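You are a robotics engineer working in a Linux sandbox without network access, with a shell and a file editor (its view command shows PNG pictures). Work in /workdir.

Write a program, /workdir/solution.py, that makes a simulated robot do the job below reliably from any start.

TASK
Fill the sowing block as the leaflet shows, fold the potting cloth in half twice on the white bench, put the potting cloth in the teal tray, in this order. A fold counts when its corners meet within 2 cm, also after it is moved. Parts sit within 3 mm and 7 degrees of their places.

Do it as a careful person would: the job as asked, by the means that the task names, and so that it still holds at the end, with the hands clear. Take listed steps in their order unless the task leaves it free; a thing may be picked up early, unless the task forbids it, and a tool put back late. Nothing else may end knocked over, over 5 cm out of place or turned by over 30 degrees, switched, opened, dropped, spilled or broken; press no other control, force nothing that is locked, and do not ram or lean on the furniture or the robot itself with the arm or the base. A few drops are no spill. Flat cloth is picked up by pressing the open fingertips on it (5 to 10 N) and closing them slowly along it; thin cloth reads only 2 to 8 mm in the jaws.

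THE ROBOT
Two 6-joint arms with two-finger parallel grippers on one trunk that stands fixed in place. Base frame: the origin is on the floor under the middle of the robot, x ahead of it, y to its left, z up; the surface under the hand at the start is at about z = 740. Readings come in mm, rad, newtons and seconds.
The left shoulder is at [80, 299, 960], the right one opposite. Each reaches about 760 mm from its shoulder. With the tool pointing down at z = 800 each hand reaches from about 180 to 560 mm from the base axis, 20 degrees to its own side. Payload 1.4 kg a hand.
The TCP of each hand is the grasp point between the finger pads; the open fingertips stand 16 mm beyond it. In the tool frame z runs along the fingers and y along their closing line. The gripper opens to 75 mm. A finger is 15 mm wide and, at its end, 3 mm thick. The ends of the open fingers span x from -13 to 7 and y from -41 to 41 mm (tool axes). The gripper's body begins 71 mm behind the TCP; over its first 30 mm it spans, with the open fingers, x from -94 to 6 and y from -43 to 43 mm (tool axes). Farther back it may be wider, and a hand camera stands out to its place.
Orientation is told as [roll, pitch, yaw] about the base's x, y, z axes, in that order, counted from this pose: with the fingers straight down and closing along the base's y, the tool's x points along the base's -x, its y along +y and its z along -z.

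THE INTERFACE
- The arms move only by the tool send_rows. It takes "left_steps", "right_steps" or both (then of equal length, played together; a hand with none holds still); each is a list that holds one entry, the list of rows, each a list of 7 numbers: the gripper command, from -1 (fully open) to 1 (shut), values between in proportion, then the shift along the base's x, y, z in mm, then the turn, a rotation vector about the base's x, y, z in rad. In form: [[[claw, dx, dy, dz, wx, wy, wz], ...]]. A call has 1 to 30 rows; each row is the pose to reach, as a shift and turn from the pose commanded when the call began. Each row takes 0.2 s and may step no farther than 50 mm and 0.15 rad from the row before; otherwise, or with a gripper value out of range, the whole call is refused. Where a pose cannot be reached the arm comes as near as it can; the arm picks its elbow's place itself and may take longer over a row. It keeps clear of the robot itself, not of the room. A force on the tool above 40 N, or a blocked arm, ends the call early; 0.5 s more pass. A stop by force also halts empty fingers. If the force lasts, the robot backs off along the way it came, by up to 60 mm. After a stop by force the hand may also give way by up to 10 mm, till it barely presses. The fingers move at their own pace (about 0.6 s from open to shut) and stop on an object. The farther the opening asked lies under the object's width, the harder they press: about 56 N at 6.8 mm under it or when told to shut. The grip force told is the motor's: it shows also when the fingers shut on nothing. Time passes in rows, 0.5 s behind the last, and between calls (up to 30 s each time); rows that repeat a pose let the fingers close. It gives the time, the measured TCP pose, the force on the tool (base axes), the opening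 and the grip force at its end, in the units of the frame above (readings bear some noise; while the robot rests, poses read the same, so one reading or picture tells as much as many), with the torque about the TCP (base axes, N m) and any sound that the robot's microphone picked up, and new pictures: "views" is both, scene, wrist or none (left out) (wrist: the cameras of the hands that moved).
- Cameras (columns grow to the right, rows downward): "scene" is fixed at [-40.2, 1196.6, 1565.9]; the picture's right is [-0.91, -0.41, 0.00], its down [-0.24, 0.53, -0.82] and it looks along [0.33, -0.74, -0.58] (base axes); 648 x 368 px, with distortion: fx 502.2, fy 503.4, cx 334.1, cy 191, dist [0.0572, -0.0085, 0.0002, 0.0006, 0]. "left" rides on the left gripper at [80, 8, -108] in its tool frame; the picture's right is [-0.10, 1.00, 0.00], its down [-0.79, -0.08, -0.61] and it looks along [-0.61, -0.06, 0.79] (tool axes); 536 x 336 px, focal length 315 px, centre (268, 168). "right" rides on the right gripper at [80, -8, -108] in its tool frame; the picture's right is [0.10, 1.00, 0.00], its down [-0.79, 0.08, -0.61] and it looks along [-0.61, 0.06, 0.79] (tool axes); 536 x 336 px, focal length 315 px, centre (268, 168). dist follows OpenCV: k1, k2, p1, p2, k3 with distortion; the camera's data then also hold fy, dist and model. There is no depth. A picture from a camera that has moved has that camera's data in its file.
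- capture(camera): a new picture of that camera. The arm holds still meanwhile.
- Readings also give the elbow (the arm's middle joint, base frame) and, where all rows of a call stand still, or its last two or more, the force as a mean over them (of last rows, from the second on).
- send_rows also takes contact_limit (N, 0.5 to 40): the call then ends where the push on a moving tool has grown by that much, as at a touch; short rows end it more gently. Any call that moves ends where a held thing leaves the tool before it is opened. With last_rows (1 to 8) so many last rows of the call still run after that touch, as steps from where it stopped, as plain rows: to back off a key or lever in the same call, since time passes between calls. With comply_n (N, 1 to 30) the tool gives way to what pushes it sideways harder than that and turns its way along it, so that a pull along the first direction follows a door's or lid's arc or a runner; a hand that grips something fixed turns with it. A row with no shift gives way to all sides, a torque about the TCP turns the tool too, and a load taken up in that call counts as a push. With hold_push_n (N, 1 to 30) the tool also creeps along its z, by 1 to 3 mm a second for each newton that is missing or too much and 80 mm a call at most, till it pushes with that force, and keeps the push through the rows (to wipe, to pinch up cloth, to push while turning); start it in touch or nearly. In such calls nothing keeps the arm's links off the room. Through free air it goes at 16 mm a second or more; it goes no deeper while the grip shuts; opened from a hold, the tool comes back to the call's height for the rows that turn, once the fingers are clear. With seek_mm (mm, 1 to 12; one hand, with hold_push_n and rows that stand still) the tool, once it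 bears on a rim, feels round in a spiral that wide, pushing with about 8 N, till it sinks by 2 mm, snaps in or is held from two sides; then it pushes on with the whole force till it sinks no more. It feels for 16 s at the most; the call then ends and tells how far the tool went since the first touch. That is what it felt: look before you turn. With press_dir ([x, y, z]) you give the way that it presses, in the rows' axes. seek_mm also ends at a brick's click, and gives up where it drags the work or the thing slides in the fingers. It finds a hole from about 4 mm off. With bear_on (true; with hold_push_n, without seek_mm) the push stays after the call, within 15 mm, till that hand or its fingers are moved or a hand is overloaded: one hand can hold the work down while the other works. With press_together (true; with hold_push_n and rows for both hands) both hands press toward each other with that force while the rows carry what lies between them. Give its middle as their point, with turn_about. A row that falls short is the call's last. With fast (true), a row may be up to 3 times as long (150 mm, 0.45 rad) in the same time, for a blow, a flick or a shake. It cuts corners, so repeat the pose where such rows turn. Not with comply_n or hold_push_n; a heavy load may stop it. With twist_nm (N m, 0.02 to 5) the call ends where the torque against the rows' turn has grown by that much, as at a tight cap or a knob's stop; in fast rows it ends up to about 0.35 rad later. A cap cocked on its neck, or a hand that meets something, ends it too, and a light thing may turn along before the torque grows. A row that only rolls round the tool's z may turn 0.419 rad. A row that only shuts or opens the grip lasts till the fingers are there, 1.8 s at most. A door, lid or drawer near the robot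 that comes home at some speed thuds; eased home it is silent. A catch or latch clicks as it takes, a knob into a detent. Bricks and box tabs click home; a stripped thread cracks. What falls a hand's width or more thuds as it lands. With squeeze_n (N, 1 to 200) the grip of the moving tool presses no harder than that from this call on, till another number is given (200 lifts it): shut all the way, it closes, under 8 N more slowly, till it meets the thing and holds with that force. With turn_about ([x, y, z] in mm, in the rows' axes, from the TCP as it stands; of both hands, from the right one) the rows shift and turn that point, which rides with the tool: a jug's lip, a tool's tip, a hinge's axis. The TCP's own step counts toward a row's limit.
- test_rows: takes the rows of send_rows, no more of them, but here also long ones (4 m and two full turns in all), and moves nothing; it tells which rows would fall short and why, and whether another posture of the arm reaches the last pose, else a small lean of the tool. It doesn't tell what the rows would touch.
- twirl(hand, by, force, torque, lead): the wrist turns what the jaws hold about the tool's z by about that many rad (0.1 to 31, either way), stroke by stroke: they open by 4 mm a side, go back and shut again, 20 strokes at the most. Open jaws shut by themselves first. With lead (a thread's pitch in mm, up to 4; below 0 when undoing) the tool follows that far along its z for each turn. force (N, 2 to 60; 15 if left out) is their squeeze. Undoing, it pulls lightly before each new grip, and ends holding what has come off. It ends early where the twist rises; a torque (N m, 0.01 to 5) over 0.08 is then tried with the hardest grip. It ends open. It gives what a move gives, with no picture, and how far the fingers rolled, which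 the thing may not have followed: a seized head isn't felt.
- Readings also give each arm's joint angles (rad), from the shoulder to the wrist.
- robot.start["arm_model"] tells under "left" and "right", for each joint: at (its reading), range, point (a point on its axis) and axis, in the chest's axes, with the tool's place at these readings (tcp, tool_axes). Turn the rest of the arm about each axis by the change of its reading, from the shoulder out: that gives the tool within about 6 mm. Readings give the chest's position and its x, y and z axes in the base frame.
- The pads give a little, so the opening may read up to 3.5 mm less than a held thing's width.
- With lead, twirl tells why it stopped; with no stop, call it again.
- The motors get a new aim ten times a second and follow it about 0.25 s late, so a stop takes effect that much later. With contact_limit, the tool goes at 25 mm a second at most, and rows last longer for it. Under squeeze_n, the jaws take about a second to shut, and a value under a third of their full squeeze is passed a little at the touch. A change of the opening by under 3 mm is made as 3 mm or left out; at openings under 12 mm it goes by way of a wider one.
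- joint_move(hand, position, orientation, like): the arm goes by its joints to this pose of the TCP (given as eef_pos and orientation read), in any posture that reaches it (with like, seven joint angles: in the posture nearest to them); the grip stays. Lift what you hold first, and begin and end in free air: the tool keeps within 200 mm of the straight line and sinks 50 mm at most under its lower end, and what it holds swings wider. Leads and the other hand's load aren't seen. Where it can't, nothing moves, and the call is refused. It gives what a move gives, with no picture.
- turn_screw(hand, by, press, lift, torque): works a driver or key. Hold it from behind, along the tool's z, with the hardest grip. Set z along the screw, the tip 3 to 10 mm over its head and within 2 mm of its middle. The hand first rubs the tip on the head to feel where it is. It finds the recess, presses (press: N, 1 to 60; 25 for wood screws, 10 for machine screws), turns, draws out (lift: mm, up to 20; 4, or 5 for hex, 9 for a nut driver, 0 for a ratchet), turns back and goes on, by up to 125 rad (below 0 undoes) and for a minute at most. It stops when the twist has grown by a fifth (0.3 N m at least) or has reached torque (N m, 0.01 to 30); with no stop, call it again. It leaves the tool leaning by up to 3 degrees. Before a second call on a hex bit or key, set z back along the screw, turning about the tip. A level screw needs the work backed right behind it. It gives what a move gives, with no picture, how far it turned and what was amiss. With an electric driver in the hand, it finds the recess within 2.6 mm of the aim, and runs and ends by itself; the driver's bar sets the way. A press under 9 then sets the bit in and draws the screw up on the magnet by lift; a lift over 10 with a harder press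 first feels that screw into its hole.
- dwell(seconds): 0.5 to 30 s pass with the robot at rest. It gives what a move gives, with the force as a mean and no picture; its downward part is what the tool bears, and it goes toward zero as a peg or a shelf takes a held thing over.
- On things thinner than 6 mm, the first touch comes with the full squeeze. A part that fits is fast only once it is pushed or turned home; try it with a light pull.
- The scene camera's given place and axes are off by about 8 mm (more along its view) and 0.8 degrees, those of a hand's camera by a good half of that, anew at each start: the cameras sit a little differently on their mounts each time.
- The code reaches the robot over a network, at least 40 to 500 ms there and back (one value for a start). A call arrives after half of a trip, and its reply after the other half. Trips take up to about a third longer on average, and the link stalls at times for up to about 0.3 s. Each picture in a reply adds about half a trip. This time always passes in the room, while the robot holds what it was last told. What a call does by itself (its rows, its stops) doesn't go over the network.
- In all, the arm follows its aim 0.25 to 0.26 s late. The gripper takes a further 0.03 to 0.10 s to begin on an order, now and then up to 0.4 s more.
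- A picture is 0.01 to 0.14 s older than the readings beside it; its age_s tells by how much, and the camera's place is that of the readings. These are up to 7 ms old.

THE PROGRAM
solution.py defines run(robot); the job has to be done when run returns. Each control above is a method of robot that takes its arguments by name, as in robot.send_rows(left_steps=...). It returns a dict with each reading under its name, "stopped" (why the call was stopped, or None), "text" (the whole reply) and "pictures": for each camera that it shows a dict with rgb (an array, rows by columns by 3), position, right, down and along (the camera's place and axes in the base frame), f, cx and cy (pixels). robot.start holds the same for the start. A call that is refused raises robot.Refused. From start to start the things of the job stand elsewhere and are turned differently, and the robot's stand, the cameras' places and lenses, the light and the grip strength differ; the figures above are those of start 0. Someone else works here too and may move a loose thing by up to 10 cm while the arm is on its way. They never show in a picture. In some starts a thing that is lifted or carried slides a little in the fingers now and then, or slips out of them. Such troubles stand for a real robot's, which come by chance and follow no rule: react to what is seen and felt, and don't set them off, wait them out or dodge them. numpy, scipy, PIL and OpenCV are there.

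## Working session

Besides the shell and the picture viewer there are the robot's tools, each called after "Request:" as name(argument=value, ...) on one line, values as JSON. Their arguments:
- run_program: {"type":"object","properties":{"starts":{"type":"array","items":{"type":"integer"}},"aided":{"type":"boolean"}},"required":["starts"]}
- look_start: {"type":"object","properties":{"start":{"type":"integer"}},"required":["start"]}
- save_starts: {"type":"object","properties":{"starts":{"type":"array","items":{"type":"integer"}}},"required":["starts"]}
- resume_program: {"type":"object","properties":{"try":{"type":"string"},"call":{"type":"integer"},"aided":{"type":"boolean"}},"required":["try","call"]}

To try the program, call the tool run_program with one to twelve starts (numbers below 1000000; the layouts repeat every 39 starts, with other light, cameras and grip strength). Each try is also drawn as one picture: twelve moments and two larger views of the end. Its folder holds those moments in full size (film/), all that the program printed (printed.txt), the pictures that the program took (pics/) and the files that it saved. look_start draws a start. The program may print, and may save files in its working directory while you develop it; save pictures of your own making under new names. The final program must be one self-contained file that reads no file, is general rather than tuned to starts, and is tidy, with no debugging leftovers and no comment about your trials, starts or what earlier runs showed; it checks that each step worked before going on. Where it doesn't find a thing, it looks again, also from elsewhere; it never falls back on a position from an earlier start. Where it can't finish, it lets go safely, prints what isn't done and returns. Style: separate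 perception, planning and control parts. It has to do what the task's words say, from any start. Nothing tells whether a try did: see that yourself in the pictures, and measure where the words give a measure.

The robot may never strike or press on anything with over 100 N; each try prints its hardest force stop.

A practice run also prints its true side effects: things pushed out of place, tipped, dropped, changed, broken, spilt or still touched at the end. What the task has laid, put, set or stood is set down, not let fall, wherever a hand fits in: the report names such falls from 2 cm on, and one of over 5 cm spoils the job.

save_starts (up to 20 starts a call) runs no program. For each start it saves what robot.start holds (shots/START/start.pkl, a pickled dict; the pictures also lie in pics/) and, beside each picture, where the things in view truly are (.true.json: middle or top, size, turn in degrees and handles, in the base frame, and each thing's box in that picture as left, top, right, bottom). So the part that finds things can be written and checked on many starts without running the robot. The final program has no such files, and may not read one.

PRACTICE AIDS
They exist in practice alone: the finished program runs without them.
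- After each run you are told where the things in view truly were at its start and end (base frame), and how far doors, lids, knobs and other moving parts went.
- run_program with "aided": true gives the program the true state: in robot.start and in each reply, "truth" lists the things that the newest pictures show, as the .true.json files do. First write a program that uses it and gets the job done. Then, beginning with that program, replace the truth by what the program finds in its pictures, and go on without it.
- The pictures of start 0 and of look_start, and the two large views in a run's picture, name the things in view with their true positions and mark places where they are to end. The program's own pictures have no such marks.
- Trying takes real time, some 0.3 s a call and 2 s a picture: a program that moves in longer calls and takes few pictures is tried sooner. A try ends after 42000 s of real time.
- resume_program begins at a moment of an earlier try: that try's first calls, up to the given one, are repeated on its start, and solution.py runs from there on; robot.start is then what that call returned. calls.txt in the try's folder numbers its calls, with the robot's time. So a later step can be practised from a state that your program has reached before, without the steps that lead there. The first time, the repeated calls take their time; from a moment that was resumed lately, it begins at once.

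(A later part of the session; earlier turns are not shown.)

```bash
cd /workdir; wc -l src/*.py; cat src/46_folds.py
```

```text
   157 src/00_head.py
   149 src/10_things.py
    90 src/12_parts.py
   318 src/20_see.py
   111 src/25_seeparts.py
    94 src/28_seecloth.py
   135 src/40_plan.py
   161 src/44_grasps.py
   453 src/46_folds.py
   173 src/60_control.py
    79 src/64_press.py
   197 src/70_survey.py
   191 src/74_fill.py
    95 src/76_watch.py
   207 src/78_fold.py
    21 src/90_run.py
  2631 total


# ======================================================================================================
# Planning: work on the cloth
# ======================================================================================================

def border_of(low, high, count=7):
    """Points around a level rectangle."""
    points = grid_of(np.linspace(low[0], high[0], count), np.linspace(low[1], high[1], count), [0])
    return points[(np.isin(points[:, 0], (low[0], high[0]))) | np.isin(points[:, 1], (low[1], high[1]))]


class Site:
    """The bench's front edge and the things around the cloth: the filled block, the tray, the leaflet and what stands at the back."""

    def __init__(self, edge, block, tray):
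        self.edge, self.tray = edge, tray
        foot = [max(block[0, 3] + 80, edge + 415), block[1, 3] - 325, BENCH]
        leaning = pose_of(foot, about(1, 20 * DEG)) @ pose_of([100, 400, 100])
        self.boxes = {"block": (block, np.r_[Block.HALF, 72]), "tray": (tray, np.r_[Tray.OUTER.half, Tray.RIM - BENCH]),
                      "leaflet": (leaning, np.array([100, 400, 200])), "back": (pose_of([edge + 640, 0, BENCH]), np.array([100, 900, 150]))}

    def room(self, points, names=None):
        distances = [box_distance(apply(np.linalg.inv(pose), points), half)
                     for name, (pose, half) in self.boxes.items() if names is None or name in names]
        return np.minimum.reduce(distances)

    def hand_room(self, points):
        """A hand may also reach into the tray."""
        inside = (Tray.INNER - np.abs(apply(np.linalg.inv(self.tray), points)[..., :2])).min(-1)
        return np.minimum(self.room(points, ("block", "leaflet", "back")), np.maximum(self.room(points, ("tray",)), inside))

    def roomy_place(self, near, radius):
        """A place close to a given one where a round thing has room, or nearly."""
        shifts = grid_of(np.arange(-100, 101, 10), np.arange(-150, 151, 10), [0])
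        places = shifts + [*near[:2], BENCH]
        lack = radius - np.minimum(self.room(places), places[:, 0] - self.edge + 70)
        return places[np.hypot(5 * np.maximum(lack, 0), np.linalg.norm(shifts, axis=1)).argmin(), :2]

    def strains(self, rig, tools, gap):
        """How far tool poses go past the comfortable limits of an arm and its surroundings; 2 is too far."""
        kinematics, joints = rig.kinematics, rig.joints_for(tools, 1)
        miss = np.linalg.norm(rig.tool(joints)[..., :3, 3] - tools[..., :3, 3], axis=-1)
        past = np.maximum(kinematics.LIMITS[:, 0] + [0.05, 0.05, 0.2, 0.05, 0.05, 0.07] - joints, joints - kinematics.LIMITS[:, 1] + 0.06)
        balls = Hand.balls(gap)
        balls = np.r_[balls[:-3:3], balls[-3:]]
        centres = apply(tools, balls[:, :3])
        room = np.minimum(self.hand_room(centres), np.where(balls[:, 2] < -10, centres[..., 2] - BENCH + 6, np.inf)) - balls[:, 3]
        others = np.stack([(miss - 4) / 3, (14 - body_clearance(kinematics, joints, Hand.OPEN)) / 4, (12 - room.min(-1)) / 4], -1)
        return np.maximum(np.concatenate([past / [0.02, 0.02, 0.08, 0.025, 0.02, 0.025], others], -1), 0), joints


def best_values(rate, seeds, steps):
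    """Least squares over stacked trials; rate gives strains and dislikes. Returns values and their worst strain."""
    def misses(trials):
        return np.concatenate([part.reshape(len(trials), -1) for part in rate(trials)], 1)

    def slopes(values):
        table = misses(values + np.r_[np.zeros((1, len(steps))), np.diag(steps * 0.02)])
        return (table[1:] - table[0]).T / (steps * 0.02)

    fits = [least_squares(lambda values: misses(values[None])[0], seed, slopes, x_scale=steps, max_nfev=40, ftol=1e-3) for seed in seeds]
    values = min(fits, key=lambda fit: fit.cost).x
    return values, rate(values[None])[0].max()


def leaving(tool):
    """The way out of the laid cloth: back along the fingers, then up."""
    back = tool @ pose_of([0, 0, -35])
    return np.stack([back, shifted(back, 85 * UP)], -3)


def finger_tools(frames, offsets, lean, tilt, facing):
    """Tool poses that close along the x of level frames, with one fingertip at their origin and the grasp point so far ahead of it.

    lean points the fingers along x, tilt points them along y times facing.
    """
    leaning = frames[..., :3, :3] @ about(1, -lean)
    tips = frames[..., :3, 3] + leaning[..., 0] * np.asarray(offsets)[..., None]
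    return Hand.on_tips(tips, leaning @ about(2, facing * np.pi / 2) @ about(1, np.pi - tilt))


def stacked(parts):
    """The parts of a rating side by side, one row for each trial, counting only what is above zero."""
    return np.concatenate([np.maximum(part, 0).reshape(len(part), -1) for part in parts], 1)


class Pat:
    """A hand presses the packet's corners flat in the tray, since the pinch leaves the top one curled up.

    The values of a plan are the hand's yaw, tilt and lean.
    """

    GAP, FORCE, INSET = 6.0, 10.0, (11, 8)

    def __init__(self, site, rig, packet):
        border = apply(np.linalg.inv(packet.frame), packet.points)
        self.site, self.rig, self.spot = site, rig, apply(packet.frame, [*(border[[4, 5], [0, 1]] - self.INSET), 9])

    def tools(self, values):
        """Above the spot, near it and on it."""
        axes = about(2, values[..., 0]) @ about(0, values[..., 2]) @ about(1, np.pi - values[..., 1])
        return Hand.on_tips(self.spot + np.outer([110, 45, 0], UP), np.repeat(axes[..., None, :, :], 3, -3))

    def plan(self):
        """Finds the most upright hand that the arm can bring there; gives its worst strain."""
        def rate(values):
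            return stacked([self.site.strains(self.rig, self.tools(values), self.GAP)[0]]), (values - liked) / leeway

        liked, leeway = np.r_[heading(self.spot - self.rig.kinematics.base), 0, 0], np.array([60, 30, 25]) * DEG
        self.values, strain = best_values(rate, liked + leeway * np.array([[0, 0.7, 0], [1, 0.5, 0], [-1, 0.5, 0]]), leeway)
        return strain


class Drape:
    """The first fold: both hands pinch up a ridge across the cloth, lift it till the halves hang, and lay these down trailing.

    The ridge's frame has y along the ridge and x toward the trailing halves. The values of a plan are the place and
    yaw of that frame at the end and, for both hands, the tilt along the ridge at the pinch and afterwards, and the
    lean toward the trailing cloth when lifted, at touchdown and at the end.
    """

    GAP, FORCE, OFFSETS = 48.0, 12.0, (126, -134)
    # Share of the way to the laying frame, x in it, height, step apart, share of the second tilt and of the three leans.
    STATIONS = np.array([[0, 0, 110, 40, 0, 0, 0, 0], [0, 0, 45, 0, 0, 0, 0, 0], [0, 0, 0, 0, 0, 0, 0, 0], [0, 0, 192, 0, 0.2, 1, 0, 0],
                         [1, 213, 192, 0, 1, 0, 1, 0], [1, 213, 157, 0, 1, 0, 1, 0], [1, 203, 127, 0, 1, 0, 0.9, 0.1],
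                         [1, 153, 122, 0, 1, 0, 0.7, 0.3], [1, 20, 22, 0, 1, 0, 0, 1], [1, 0, 8, 0, 1, 0, 0, 1]])

    def __init__(self, site, rigs, cloth):
        self.site, self.rigs, self.ridge = site, rigs, place_of(cloth.frame @ pose_of([-3, 0, 0]))

    def between(self, first, counts):
        """So many stations on each leg from the given station on."""
        legs = zip(self.STATIONS[first:], self.STATIONS[first + 1:], counts)
        return np.concatenate([np.linspace(start, end, count + 1)[1:] for start, end, count in legs])

    def frames(self, values, stations):
        share = stations[:, 0]
        end = values[..., None, :3] + about(2, values[..., 2])[..., None, :, 0] * (stations[:, 1] / np.maximum(share, 1e-9))[:, None]
        frames = frame_at(self.ridge + (end - self.ridge) * share[:, None], self.ridge[2] + wrap(end[..., 2] - self.ridge[2]) * share)
        return shifted(frames, stations[:, 2:3] * UP)

    def tools(self, values, stations):
        frames, courses = self.frames(values, stations), []
        for hand, offset in enumerate(self.OFFSETS):
            tilts, leans = values[..., 3 + hand:7:2], values[..., 7 + hand::2]
            tilt = tilts[..., :1] + (tilts[..., 1:] - tilts[..., :1]) * stations[:, 4]
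            spots = frames @ pose_of(np.outer(offset + np.sign(offset) * stations[:, 3], [0, 1, 0]))
            courses.append(finger_tools(spots, 0.0, leans @ stations[:, 5:8].T, tilt, -np.sign(offset)))
        return courses

    def strains(self, values):
        stations = np.r_[self.STATIONS[:1], self.between(0, (1, 1, 2, 5, 1, 1, 1, 2, 1))]
        parts, balls = [], []
        for rig, tools in zip(self.rigs, self.tools(values, stations)):
            strains, joints = self.site.strains(rig, np.concatenate([tools, leaving(tools[:, -1])], 1), self.GAP)
            parts.append(strains)
            balls.append(arm_balls(rig.kinematics, joints))
        frames, (length, width) = self.frames(values, stations), Cloth.OPEN.half
        hanging = apply(frames[:, 4:10], grid_of([0], np.linspace(-width, width, 7), [14 - length]))
        swept = apply(frames[:, -1], border_of([-10, -width], [self.STATIONS[4, 1] + 15, width], 9))
        laid = apply(frames[:, -1], border_of([-10, -width], [length - 10, width], 2))
        return stacked([*parts, (18 - room_between(*balls)) / 4, (25 - self.site.room(hanging, ("block", "leaflet"))) / 10,
                        (6 - self.site.room(swept)) / 12, (self.site.edge + 4 - laid[..., 0]) / 8])

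    def plan(self):
        """Finds the values nearest to the liked ones that the arms can carry out; gives their worst strain.

        The folded cloth should come to lie where there is room to turn it.
        """
        def rate(values):
            lack = np.linalg.norm(Cloth.STRIP.half) + 12 - self.site.room(values[:, 1:2] * [0, 1, 0] + [liked[0] + 100, -20, BENCH], ("block", "tray"))
            return self.strains(values), np.c_[(values - liked) / leeway, (values[:, 5:7] - values[:, 3:5]) / (3 * DEG), np.maximum(lack, 0) / 15]

        liked = np.r_[max(self.site.edge + 30, 320), -60, np.array([0, 12, 12, 12, 12, 0, 0, 0, 0, 20, 20]) * DEG]
        leeway = np.r_[20, 70, np.array([6, 6, 6, 8, 8, 10, 10, 10, 10, 8, 8]) * DEG]
        self.values, strain = best_values(rate, liked + leeway * np.array([[0], [0.7], [-0.7]]), leeway)
        return strain

    @property
    def strip(self):
        """The frame of the folded cloth."""
        return frame_at(self.values, self.values[2]) @ pose_of([Cloth.STRIP.half[0] - 12, 0, 0])


@dataclass
class Pinch:
    """How a hand takes the strip's end. Its inner finger stands still on the cloth while the outer one closes on it.

    outer is where that finger starts, counted from the hem, and drop how much lower it runs; inset is counted from
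    the strip's side, and slack is how far the hand then gives way toward the other.
    """

    facing: int
    gap: float
    outer: float
    drop: float
    inset: float
    slack: float
    tilt: float

    @property
    def inner(self):
        return self.outer + self.gap


class Flip:
    """The second fold: both hands take the strip's near end, draw it up and lay it over onto the far end.

    The left hand has the open corner, the right one grips beside the first fold. Their outer fingers start on the
    bench and push the hems ahead of them, so that both layers buckle into the jaws. After the laying these fingers
    stroke the pinched end out and press it down.

    The frames of the two ends lie at their open corners, with x away from the robot. The values of a plan are the
    near frame's place and yaw, the x in it where the end hangs, and for both hands the turn, lean and tilt at the
    pinch, in the hang and at the end.
    """

    PINCHES = (Pinch(-1, 47.5, -5.8, 1.3, 17, 0, 22 * DEG), Pinch(1, 44, -5, 0, 23, 6, 12 * DEG))
    FORCE, CREEP, OVERSHOOT, ASIDE, OPENING = 15.0, 4.0, 13.0, 0.5, 30.0
    ABOVE, NEAR, ON, SHUT, RAISED, RISING, HANGING, OVER, DOWN, LAID, OPENED, STROKED, PRESSED, CLEAR = range(14)

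    def __init__(self, site, rigs, strip):
        self.site, self.rigs, self.far = site, rigs, None
        border = apply(np.linalg.inv(strip.frame), strip.points)
        self.near = strip.frame @ pose_of([border[4, 0], border[5, 1], 0], about(2, -90 * DEG))
        self.to_strip = np.linalg.inv(self.near) @ strip.frame
        sides = -self.PINCHES[0].inset, border[10, 0] - border[4, 0] + self.PINCHES[1].inset
        self.stations = [self.stations_of(*hand) for hand in zip(self.PINCHES, border[5, 1] - border[[5, 9], 1], sides)]

    def stations_of(self, pinch, hem, y):
        """Rows of frame (near, hang, far), the inner fingertip's x, y and z in it, gap, stage and share of the stage's lean."""
        x, gap, inside, length = hem + pinch.inner, pinch.gap, y + pinch.slack, Cloth.STRIP.half[1]
        crease, radius, stroked = self.OVERSHOOT - length, length - 12 - x, self.OPENING + self.OVERSHOOT - 11 - hem
        return np.array([
            [0, x, y - 25 * pinch.facing, 110, gap, 0, 1], [0, x, y, 45, gap, 0, 1], [0, x, y, 2, gap, 0, 1], [0, x + self.CREEP, y, 2, 0, 0, 1],
            [0, x + self.CREEP - 8, inside, 18, 0, 0.15, 1], [0.5, x / 2, inside, 95 - x / 2, 0, 0.6, 1], [1, 0, inside, 170 - x, 0, 1, 1],
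            [2, crease + 0.25 * radius, inside, 0.97 * radius, 0, 1.35, 1], [2, crease + 0.8 * radius, inside, 0.58 * radius, 0, 1.7, 1],
            [2, self.OVERSHOOT - x, inside, 8, 0, 2, 1], [2, self.OVERSHOOT - x + 10, inside, 12, self.OPENING, 2, 0.2],
            *([2, stroked, inside, z, self.OPENING, 2, 0.2] for z in (12, 6, 90))])

    def ends(self, values):
        """The near frame and the far one. Till it is seen, the far end is expected where the hanging strip drags it."""
        near = frame_at(values, values[..., 2])
        return near, near @ pose_of((values[..., 3:4] + 221) * [1, 0, 0]) if self.far is None else np.broadcast_to(self.far, near.shape)

    def tools(self, values, hand, stations=None):
        pinch, stations = self.PINCHES[hand], self.stations[hand] if stations is None else stations
        (near, far), (which, _, _, _, gap, stage, share) = self.ends(values), stations.T
        hang = near[..., None, :, :] @ pose_of((values[..., 3:4] * which)[..., None] * [1, 0, 0])
        frames = np.where(which[:, None, None] < 2, hang, (far @ pose_of([0, self.ASIDE, 0]))[..., None, :, :])
        weights = np.maximum(1 - np.abs(stage[:, None] - np.arange(3)), 0)
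        turn, lean, tilt = np.moveaxis(weights @ values[..., 4 + 9 * hand:13 + 9 * hand].reshape(values.shape[:-1] + (3, 3)), -1, 0)
        lean = lean * share + weights[:, 0] * np.arctan(pinch.drop / np.maximum(gap, 12))
        return finger_tools(frames @ pose_of(stations[:, 1:4], about(2, turn)), -gap / 2, lean, tilt, pinch.facing)

    def closing(self, hand, gaps):
        """The planned tool poses on the cloth at these gaps."""
        start, end = self.stations[hand][[self.ON, self.SHUT]]
        return self.tools(self.values, hand, end + np.outer(np.asarray(gaps) / self.PINCHES[hand].gap, start - end))

    def strains(self, values):
        tools = [self.tools(values, hand) for hand in (0, 1)]
        parts, joints = zip(*(self.site.strains(rig, course, self.OPENING) for rig, course in zip(self.rigs, tools)))
        arms = room_between(*(arm_balls(rig.kinematics, way) for rig, way in zip(self.rigs, joints)))
        balls = Hand.balls(20)[:-1]
        hands = room_between(*((apply(course[:, 1:], balls[:, :3]), balls[:, 3]) for course in tools))
        crease = apply(self.ends(values)[1], grid_of([-2 * Cloth.PACKET.half[0]], [0, -2 * Cloth.PACKET.half[1]], [0]))
        return stacked([*parts, (12 - arms) / 4, (14 - hands) / 2, (self.site.edge + 12 - crease[..., 0]) / 8])

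    def solve(self, liked, leeway, free, strains):
        """Finds the free values nearest to the liked ones that the arms can carry out; gives their worst strain."""
        def filled(chosen):
            values = np.tile(liked, (len(chosen), 1))
            values[:, free] = chosen
            return values

        def rate(chosen):
            values = filled(chosen)
            return strains(values), np.c_[(values - liked) / leeway, (values[:, [12, 21]] - values[:, [6, 15]]) / (5 * DEG)]

        chosen, strain = best_values(rate, [liked[free]], leeway[free])
        self.values = filled(chosen[None])[0]
        return strain

    def preferences(self, place):
        """The liked values with the near frame at a place, their leeway, and which of them may vary anywhere."""
        angles = [[0, lean * DEG, pinch.tilt] for pinch in self.PINCHES for lean in (0, -5, -30)]
        leeway = np.r_[25, 60, 10 * DEG, 25, np.tile([3, 3, 6, 10, 15, 6, 6, 6, 6], 2) * DEG]
        return np.r_[place, -45, np.ravel(angles)], leeway, np.setdiff1d(np.arange(3, 22), [5, 14])

    def plan(self):
        """For the strip as it lies."""
        return self.solve(*self.preferences(place_of(self.near)), self.strains)

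    def plan_end(self, far):
        """Anew from the hang on, for a far end that has been seen."""
        self.far = far
        return self.solve(self.values, self.preferences(np.zeros(3))[1], np.r_[10:13, 19:22], self.strains)

    def best_place(self):
        """The strip's place and yaw where the flip works best."""
        def strains(values):
            border = apply(self.ends(values)[0] @ self.to_strip, border_of(-Cloth.STRIP.half, Cloth.STRIP.half, 9))
            return stacked([self.strains(values), (15 - self.site.room(border)) / 12, (self.site.edge + 40 - border[..., 0]) / 10])

        liked, leeway, free = self.preferences([360, -20, 0])
        self.solve(liked, leeway, np.r_[:3, free], strains)
        return place_of(self.ends(self.values)[0] @ self.to_strip)

    @property
    def packet(self):
        """The frame of the folded cloth."""
        return self.ends(self.values)[1] @ pose_of([*-Cloth.PACKET.half, 0])


class Slide:
    """One hand presses its open fingertips on the cloth and takes it along an arc over the bench.

    The spot is chosen so that a plain pull there gives the wanted turn, since a twist makes the layers slip. The
    values of a plan are the cloth's place and yaw at the end, the spot and the hand's yaw in the cloth's frame,
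    and the hand's tilt at the start and at the end.
    """

    def __init__(self, site, rig, cloth, low, high):
        self.site, self.rig, self.start, self.half = site, rig, place_of(cloth.frame), cloth.outline.half
        self.low, self.high = np.array(low), np.array(high)

    def frames(self, values, shares):
        turn = wrap(values[..., 2:3] - self.start[2])
        chord = ((values[..., :2] - self.start[:2]) @ [1, 1j])[..., None]
        part = chord * np.exp(0.5j * turn * (shares - 1)) * shares * np.sinc(shares * turn / 2 / np.pi) / np.sinc(turn / 2 / np.pi)
        return frame_at(self.start[:2] + np.stack([part.real, part.imag], -1), self.start[2] + turn * shares)

    def tools(self, values, shares):
        hands = self.frames(values, shares) @ pose_of(values[..., None, 3:6] * [1, 1, 0], about(2, values[..., 5:6]))
        tilt = values[..., 6:7] + (values[..., 7:8] - values[..., 6:7]) * shares
        return Hand.on_tips(hands[..., :3, 3], hands[..., :3, :3] @ about(1, np.pi - tilt))

    def strains(self, values):
        shares = np.linspace(0, 1, 6)
        tools = self.tools(values, shares)
        arm = self.site.strains(self.rig, np.concatenate([tools, shifted(tools[:, [0, -1]], 110 * UP)], 1), Hand.OPEN)[0]
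        tips = values[:, None, 3:5] + about(2, values[:, 5])[:, None, :2, 1] * [[39], [-39]]
        border = apply(self.frames(values, shares), border_of(-self.half, self.half, 9))
        room, ahead = self.site.room(border), border[..., 0] - self.site.edge
        return stacked([arm, (self.low - tips) / 4, (tips - self.high) / 4, (np.minimum(room[:, :1], 10) - room) / 8,
                        (np.minimum(ahead[:, :1], 0) - ahead) / 25])

    def dislikes(self, values):
        """The twist that the fingertips must add to the pull, and how far they are from the cloth's leading side."""
        turn, radius = wrap(values[:, 2] - self.start[2]), 0.54 * np.linalg.norm(self.half)
        way = (values[:, :2] - self.start[:2]) @ [1, 1j] * np.exp(-1j * (self.start[2] + turn / 2)) / np.sinc(turn / 2 / np.pi)
        effort = np.hypot(np.abs(way), turn * radius) + 5
        pull = np.conj(values[:, 3:5] @ [1, 1j]) * way
        return np.c_[(turn * radius**2 - pull.imag) / effort / 25, (0.8 * self.half.min() * np.abs(way) - pull.real) / effort / 70]

    def plan(self, goal, leeway):
        """The plan that comes nearest to the goal's place and yaw; gives its cost and its worst strain."""
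        def rate(values):
            return self.strains(values), np.c_[(values[:, :3] - goal) / leeway, self.dislikes(values), values[:, 6:] / (35 * DEG)]

        turn = wrap(goal[2] - self.start[2])
        facing = heading((goal[:2] + self.start[:2]) / 2 - self.rig.kinematics.base[:2]) - self.start[2] - turn / 2
        seeds = [np.r_[goal, 0, 0, facing + swing, 0.2, 0.2] for swing in (0, -0.8, 0.8)]
        self.values, strain = best_values(rate, seeds, np.r_[leeway, 30, 30, 0.3, 0.2, 0.2])
        return sum((part**2).sum() for part in rate(self.values[None])), strain


def best_slide(site, rigs, cloth, goal, leeway):
    """The better arm's slide toward the goal, with the fingertips on all layers and off the springy folds."""
    half = cloth.outline.half
    low, high = 30 - half, half - 30
    if cloth.outline is not Cloth.OPEN:
        low[0] += 15
    if cloth.outline is Cloth.PACKET:
        low[1] += 15
    slides = [Slide(site, rig, cloth, low, high) for rig in rigs]
    ratings = [slide.plan(goal, leeway) for slide in slides]
    best = ratings.index(min(ratings))
    return slides[best], ratings[best][1]


class Haul:
    """A hand grips the packet across its last fold, raises that edge and trails the rest over the tray's rim.

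    The values of a plan are the packet's place and yaw at the start, how far aside and how turned it ends in the
    tray, and the hand's tilt along the fold and its lean toward the trailing cloth, each at the grip and at the end.
    """

    GAP, OPENING, LEAN = 42.0, 22.0, 40 * DEG
    ABOVE, NEAR, ON, SHUT, RAISED, OVER, ACROSS, DOWN, LAID = range(9)
    # Frame (the fold at the start, the packet at the end), the lower fingertip's x and z in it, gap and share of the second angles.
    STATIONS = np.array([[0, -40, 110, GAP, 0], [0, -35, 35, GAP, 0], [0, -15, -1, GAP, 0], [0, 11, -1, 0, 0], [0, -9, 65, 0, 0.1],
                         [1, 76, 65, 0, 0.5], [1, -30, 65, 0, 0.9], [1, -68, 30, 0, 1], [1, -72, 12, 0, 1]])

    def __init__(self, site, rig, packet):
        self.site, self.rig, self.start = site, rig, place_of(packet.frame)
        self.fold = pose_of([apply(np.linalg.inv(packet.frame), packet.points[12])[0], 0, 0])
        self.middle = frame_at(site.tray[:2, 3], (heading(site.tray[:3, 0]) - np.pi / 4) % (np.pi / 2) + np.pi / 4)

    def ends(self, values):
        """The packet's frames at the start and in the tray."""
        return frame_at(values, values[..., 2]), self.middle @ pose_of(values[..., 3:4] * [0, 1, 0], about(2, values[..., 4]))

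    def tools(self, values):
        (start, end), (which, x, z, gap, share) = self.ends(values), self.STATIONS.T
        frames = np.where(which[:, None, None] < 1, (start @ self.fold)[..., None, :, :], end[..., None, :, :])
        tilt, lean = (values[..., k:k + 1] + (values[..., k + 1:k + 2] - values[..., k:k + 1]) * share for k in (5, 7))
        return finger_tools(frames @ pose_of(np.c_[x, 0 * x, z]), gap / 2, lean, tilt, -1)

    def bends(self, values):
        """How far the packet turns on its way to the tray, how far that way runs across it, and its length."""
        start, end = self.ends(values)
        turn, way = wrap(values[:, 2] - heading(end[:, :3, 0])), (start @ self.fold)[:, :3, 3] - apply(end, [self.STATIONS[self.OVER, 1], 0, 0])
        return turn, wrap(heading(way) - values[:, 2] + turn / 2), np.linalg.norm(way, axis=1)

    def strains(self, values):
        tools, (turn, across, length) = self.tools(values), self.bends(values)
        carrying = np.concatenate([tools[:, self.SHUT:], leaving(tools[:, -1])], 1)
        corners = apply(np.linalg.inv(self.site.tray) @ self.ends(values)[1], border_of(-Cloth.PACKET.half, Cloth.PACKET.half, 2))
        return stacked([self.site.strains(self.rig, tools[:, :self.SHUT], self.GAP)[0],
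                        self.site.strains(self.rig, carrying, self.OPENING)[0], (np.abs(corners[..., :2]) - Tray.INNER + 8) / 3,
                        (np.abs(turn) - 22 * DEG) / (8 * DEG), (np.abs(across) - 16 * DEG) / (8 * DEG), (length - 170) / 40])

    def solve(self, free, more):
        """Finds the free values nearest to the liked ones, heeding more strains; gives the worst strain."""
        def rate(chosen):
            values = np.tile(liked, (len(chosen), 1))
            values[:, free] = chosen
            bends = np.transpose(self.bends(values)) - [0, 0, 90]
            dislikes = np.c_[(values - liked) / leeway, (values[:, 6] - values[:, 5]) / (15 * DEG), bends / [15 * DEG, 8 * DEG, 25]]
            return stacked([self.strains(values), *more(values)]), dislikes

        liked, leeway = np.r_[self.start, 0, 0, 0, 0, self.LEAN, 28 * DEG], np.r_[150, 500, 5, 6, np.array([6, 25, 25, 3, 10]) * DEG]
        seed = np.r_[place_of(self.middle @ pose_of([255, 0, 0])), liked[3:]]
        self.values = liked.copy()
        seeds = seed, seed + leeway * [0, 0, 0, 0, 0, 1, 1, 0, -1]
        self.values[free], strain = best_values(rate, [seed[free] for seed in seeds], np.r_[30, 30, 0.2, leeway[3:]][free])
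        return strain

    def plan(self):
        """For the packet as it lies."""
        return self.solve(np.arange(3, 9), lambda values: [])

    def best_place(self):
        """The packet's place and yaw where the haul works best."""
        def more(values):
            border = apply(self.ends(values)[0], border_of(-Cloth.PACKET.half, Cloth.PACKET.half))
            return (30 - self.site.room(border)) / 12, (self.site.edge + 25 - border[..., 0]) / 10

        self.solve(np.arange(9), more)
        return self.values[:3]
```

```bash
cd /workdir; cat src/78_fold.py src/64_press.py
```

```text
class Folding:
    """Folds the cloth twice and takes it to the tray."""

    HOLDING = 0.7

    def __init__(self, workplace):
        self.workplace, self.body, self.watch = workplace, workplace.body, Watch(workplace)
        self.arms, self.rigs = self.body.arms, [arm.rig for arm in self.body.arms]
        self.cloth, self.holders = None, []

    def find(self, outline=None, frame=None):
        """See where the cloth is now: as expected in a new shape or frame, or else as it was."""
        expected = [] if frame is None else [(outline or self.cloth.outline, frame)]
        self.cloth = self.watch.find_cloth(*expected, (self.cloth.outline, self.cloth.frame))

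    def hover(self, courses, gaps):
        """Bring the hands above the cloth, one after the other, and down to the second pose of their courses."""
        for arm in self.arms:
            if len(courses) > 1 or arm not in courses:
                self.workplace.park(arm)
        for (arm, course), gap in zip(courses.items(), gaps):
            self.body.travel(arm, arm.rig.joints_for(course[0]), gap)
        if not self.body.follow_all({arm: course[1:2] for arm, course in courses.items()}, 20, rest=1):
            raise Setback("the hands do not get down to the cloth")
        if not self.watch.unmoved(courses, self.cloth):
            raise Setback("the cloth is not where it was")

    def carry(self, courses, step, **options):
        """Move the hands that have gripped the cloth, and check that they still have it."""
        self.holders = list(courses)
        done = self.body.follow_all(courses, step, **options)
        if min(arm.gap for arm in courses) < self.HOLDING:
            raise Setback("the cloth is not in the fingers")
        if not done and not self.body.follow_all({arm: course[-1:] for arm, course in courses.items()}, step / 2, **options):
            raise Setback("the hands are stopped on their way")

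    def let_go(self, gap=25.0):
        arms, self.holders = self.holders, []
        self.body.play({arm: arm.wanted[None] for arm in arms}, dict.fromkeys(arms, gap), rest=1, touching=True)
        self.body.follow_all({arm: leaving(arm.goal) for arm in arms}, 12)

    def back_off(self):
        """Lower and let go whatever the hands still have of the cloth, and raise them."""
        if self.holders:
            drop = min(apply(arm.goal, Hand.TIP * UP)[2] for arm in self.holders) - Tray.RIM - 5
            self.body.follow_all({arm: [shifted(arm.goal, -max(drop, 0) * UP)] for arm in self.holders}, 12, touching=True)
            self.let_go()
        self.body.follow_all({arm: [shifted(arm.goal, max(CARRY_HEIGHT + 15 - arm.goal[2, 3], 0) * UP)] for arm in self.arms}, 15)

    def persist(self, step, complaint):
        """Repeat a step, which is told the number of the attempt, till it tells that it is done."""
        for attempt in range(9):
            try:
                if step(attempt):
                    return
            except Setback as setback:
                say('SETBACK',setback); SHOT('setback')  # DEV
                self.back_off()
                self.find()
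        raise Failure(complaint)

    def slide(self, goal, leeway):
        """Take the cloth toward a place and yaw, as far as an arm can, and see where it has got to.

        Where it would brush against things, it is only turned, or only taken to where there is room for that.
        """
        site, place = self.watch.site, place_of(self.cloth.frame)
        roomy = site.roomy_place(place, np.linalg.norm(self.cloth.outline.half) + 30)
        for aim, slack in ((goal, leeway), ([*roomy, goal[2]], [25, 25, leeway[2]]), ([*roomy, place[2]], leeway)):
            slide, strain = best_slide(site, self.rigs, self.cloth, np.array(aim), np.array(slack))
            if strain < 1.7:
                break
        say('slide',self.rigs.index(slide.rig),round(strain,1),np.round(goal/np.array([1,1,DEG])),np.round(slide.values/[1,1,DEG,1,1,DEG,DEG,DEG]))  # DEV
        if strain > 2.5:
            raise Failure("no hand can shift the cloth")
        arm = self.arms[self.rigs.index(slide.rig)]
        ends = slide.tools(slide.values, np.array([0.0, 1.0]))
        tools = slide.tools(slide.values, np.linspace(0, 1, len(poses_between(*ends, 7, 0.06)) + 1))
        self.hover({arm: shifted(tools[0], np.outer([110, 45], UP))}, [Hand.OPEN])
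        press = Press.onto(self.body, {arm: tools[0]}, 6)
        press.slide(arm, tools)
        press.ease()
        self.back_off()
        self.find(frame=frame_at(slide.values, slide.values[2]))
        SHOT('slid')  # DEV

    def worth_sliding(self, strain, goal, leeway):
        """Whether the cloth should go to a better place, rather than be worked on with this strain."""
        off = goal - place_of(self.cloth.frame)
        return strain > 2 or (np.abs([*off[:2], wrap(off[2])]) > leeway).any()

    def drape(self, drape):
        def courses(stations):
            return dict(zip(self.arms, drape.tools(drape.values, stations)))

        self.hover(courses(drape.STATIONS[:2]), [drape.GAP] * 2)
        Press.onto(self.body, {arm: course[0] for arm, course in courses(drape.STATIONS[2:3]).items()}, drape.FORCE).pinch_up()
        lift = drape.between(2, (12,))
        self.carry(courses(lift[:1]), 8, touching=True, rest=1)
        self.carry(courses(np.r_[lift[1:], drape.between(3, (22,))]), 45)
        self.carry(courses(drape.between(4, (3, 3, 4, 12, 3))), 45)
        self.let_go()

    def fold_once(self):
        def step(attempt):
            drape = Drape(self.watch.site, self.rigs, self.cloth)
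            strain = drape.plan()
            say('drape',round(strain,1),np.round(drape.values/np.r_[1,1,[DEG]*11]).astype(int).tolist())  # DEV
            if strain > 1 + min(0.2 * attempt, 1) or abs(place_of(self.cloth.frame)[2]) > 13 * DEG:
                self.slide(np.array([max(self.watch.edge + 180, 460), -40, 0]), [15, 100, 8 * DEG])
            else:
                self.drape(drape)
                self.find(Cloth.STRIP, drape.strip)
                SHOT('fold')  # DEV
            return self.cloth.outline is Cloth.STRIP

        self.cloth = self.watch.survey()
        SHOT('start')  # DEV
        self.persist(step, "the open cloth does not get folded")

    def flip(self, flip):
        def courses(first, last):
            return {arm: flip.tools(flip.values, hand)[first:last + 1] for hand, arm in enumerate(self.arms)}

        self.hover(courses(flip.ABOVE, flip.NEAR), [pinch.gap for pinch in flip.PINCHES])
        press = Press.onto(self.body, {arm: course[0] for arm, course in courses(flip.ON, flip.ON).items()}, flip.FORCE)
        SHOT('press')  # DEV
        press.pinch({arm: partial(flip.closing, hand) for hand, arm in enumerate(self.arms)})
        self.carry(courses(flip.RAISED, flip.RAISED), 20, touching=True, rest=1)
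        SHOT('pinched')  # DEV
        self.carry(courses(flip.RISING, flip.HANGING), 20, rest=1)
        for station in (flip.OVER, flip.DOWN):
            self.carry(courses(station, station), 12, rest=1)
            flip.plan_end(self.watch.far_end(flip.ends(flip.values)[1]))
            say('end',np.round(place_of(flip.far)/[1,1,DEG],1),np.round(flip.values[[10,11,12,19,20,21]]/DEG)); SHOT('in')  # DEV
        self.carry(courses(flip.DOWN, flip.LAID), 15, rest=1)
        SHOT('laid')  # DEV
        self.holders = []
        self.body.follow_all(courses(flip.OPENED, flip.OPENED), 6, dict.fromkeys(self.arms, flip.OPENING), touching=True, rest=1)
        self.body.follow_all(courses(flip.STROKED, flip.STROKED), 8, touching=True, rest=1)
        press = Press(self.body, {arm: course[0] for arm, course in courses(flip.PRESSED, flip.PRESSED).items()}, flip.FORCE)
        SHOT('under')  # DEV
        press.ease()
        self.body.follow_all(courses(flip.CLEAR, flip.CLEAR), 15)

    def fold_again(self):
        def step(attempt):
            flip = Flip(self.watch.site, self.rigs, self.cloth)
            strain = flip.plan() if abs(wrap(place_of(self.cloth.frame)[2] - goal[2])) < 20 * DEG else np.inf
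            say('flip',round(strain,1),strain<99 and np.round(flip.values/np.r_[1,1,DEG,1,[DEG]*18]).astype(int).tolist())  # DEV
            if strain > 0.8 + 0.15 * attempt:
                self.slide(goal, [12, 12, 5 * DEG])
            else:
                self.flip(flip)
                self.find(Cloth.PACKET, flip.packet)
                SHOT('fold')  # DEV
            return self.cloth.outline is Cloth.PACKET

        goal = Flip(self.watch.site, self.rigs, self.cloth).best_place()
        self.persist(step, "the cloth does not get folded a second time")

    def haul(self, haul):
        arm, tools = self.workplace.right, haul.tools(haul.values)
        self.hover({arm: tools[:haul.ON]}, [haul.GAP])
        on, shut = tools[[haul.ON, haul.SHUT]]
        self.body.follow(arm, [shifted(on, 5 * UP)], 10, rest=1)
        self.body.settle(arm, shifted(on, 5 * UP), Hand.TIP * UP, 1.5, 2)
        self.body.follow(arm, [on], 5, touching=True)
        closing = nudged(on, np.outer(np.linspace(0.1, 1, 10), twist_between(on, shut)))
        SHOT('beak')  # DEV
        self.body.play({arm: arm.rig.joints_for(closing)}, {arm: 0.0}, rest=4, touching=True, squeeze_n=5)
        self.body.grip(arm, 0.0)
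        SHOT('gripped')  # DEV
        self.carry({arm: tools[haul.RAISED:haul.OVER]}, 12)
        self.carry({arm: tools[haul.OVER:]}, 12)
        SHOT('in')  # DEV
        self.let_go(haul.OPENING)

    def pat(self):
        arm, pat = self.workplace.right, Pat(self.watch.site, self.rigs[1], self.cloth)
        if pat.plan() < 2:
            tools = pat.tools(pat.values)
            self.hover({arm: tools}, [pat.GAP])
            Press.onto(self.body, {arm: tools[-1]}, pat.FORCE).ease()
            self.back_off()
        SHOT('patted')  # DEV

    def put_away(self):
        def step(attempt):
            if self.watch.in_tray(self.cloth):
                self.pat()
                return True
            haul = Haul(self.watch.site, self.rigs[1], self.cloth)
            strain = haul.plan()
            say('haul',round(strain,1),np.round(haul.values/np.r_[1,1,DEG,1,[DEG]*5]).astype(int).tolist())  # DEV
            goal, leeway = Haul(self.watch.site, self.rigs[1], self.cloth).best_place(), [20, 20, 6 * DEG]
            if strain > 1 + min(0.25 * attempt, 1) and self.worth_sliding(strain, goal, leeway):
                self.slide(goal, leeway)
            else:
                self.haul(haul)
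                self.find(frame=haul.ends(haul.values)[1])
                SHOT('tray')  # DEV
            return False

        self.persist(step, "the cloth does not get into the tray")


class Press:
    """Fingertips that bear on cloth with a set force, from tool poses on it."""

    NARROW, SQUEEZE, JAMMED = 18.0, 7.0, 6.3

    def __init__(self, body, tools, force):
        self.body, self.force = body, force
        self.joints = {arm: arm.rig.joints_for(tool) for arm, tool in tools.items()}
        self.bear(force, rest=2)

    @classmethod
    def onto(cls, body, tools, force):
        """Come straight down to the tool poses first."""
        above = {arm: shifted(tool, 10 * UP) for arm, tool in tools.items()}
        body.follow_all({arm: [tool] for arm, tool in above.items()}, 10, rest=1)
        for arm, tool in above.items():
            body.settle(arm, tool, Hand.TIP * UP, 1.0, 4)
        body.follow_all({arm: [tool] for arm, tool in tools.items()}, 6, touching=True)
        return cls(body, tools, force)

    def bear(self, force, gaps=None, rest=0):
        ways = {arm: np.linspace(arm.wanted, joints + arm.bearing(joints, force), 6)[1:] for arm, joints in self.joints.items()}
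        self.body.play(ways, gaps, rest, touching=True)

    def slide(self, arm, tools, gap=None):
        """Take the cloth along through closely spaced tool poses."""
        way = arm.rig.joints_for(tools)
        way += self.joints[arm] - way[0]
        done = self.body.play({arm: way + arm.bearing(way, self.force)}, None if gap is None else {arm: gap}, rest=2, touching=True)
        self.joints[arm] = way[-1] if done else arm.joints
        return done

    def close(self, courses, gaps):
        """Bring the fingers slowly to new gaps; courses give each arm's tool poses for a list of gaps.

        The cloth shifts in the fingers as it buckles, which may end a call; then they go on.
        """
        for _ in range(4):
            count = max(1, int(max(abs(arm.opening - gap) for arm, gap in gaps.items()) / 4))
            ways = {arm: arm.rig.joints_for(courses[arm](np.linspace(arm.opening, gap, count + 1)[1:])) for arm, gap in gaps.items()}
            done = self.body.play({arm: way + arm.bearing(way, self.force) for arm, way in ways.items()}, gaps, 3, True, squeeze_n=200)
            self.joints.update({arm: arm.rig.joints_for(courses[arm]([gap if done else arm.gap]))[0] for arm, gap in gaps.items()})
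            if done:
                break
            self.bear(self.force, {arm: arm.gap for arm in gaps}, rest=1)

    def pinch_up(self):
        """Push up a ridge between the fingers, stop pressing and shut them gently.

        Cloth that is still pinned under a fingertip would jump out of the shutting jaws and throw up a wrinkle.
        """
        standing = {arm: lambda gaps, tool=arm.rig.tool(joints): np.tile(tool, (len(gaps), 1, 1)) for arm, joints in self.joints.items()}
        self.close(standing, dict.fromkeys(self.joints, self.NARROW))
        self.ease()
        for _ in range(3):
            if self.body.play({arm: arm.wanted[None] for arm in self.joints}, dict.fromkeys(self.joints, 0.0), 3, True, squeeze_n=self.SQUEEZE):
                break
        say('  pinch',[a.gap for a in self.joints])  # DEV

    def pinch(self, courses):
        """Shut the fingers on the cloth and stop pressing. Jaws that a crosswise piece of it holds apart let go of that and shut again."""
        self.close(courses, dict.fromkeys(courses, 0.0))
        for _ in range(3):
            jammed = [arm for arm in courses if arm.gap > self.JAMMED]
            say('  pinch',[a.gap for a in courses])  # DEV
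            if not jammed:
                break
            for gap in (24.0, 0.0):
                self.close(courses, dict.fromkeys(jammed, gap))
        self.ease()

    def ease(self):
        """Stop pressing, and stay over the spot where friction has held the fingertips."""
        for arm, joints in self.joints.items():
            tool = arm.rig.tool(joints)
            self.joints[arm] = arm.rig.joints_for(shifted(tool, (apply(arm.pose, Hand.TIP * UP) - apply(tool, Hand.TIP * UP)) * [1, 1, 0]))
        self.bear(0.0)
```

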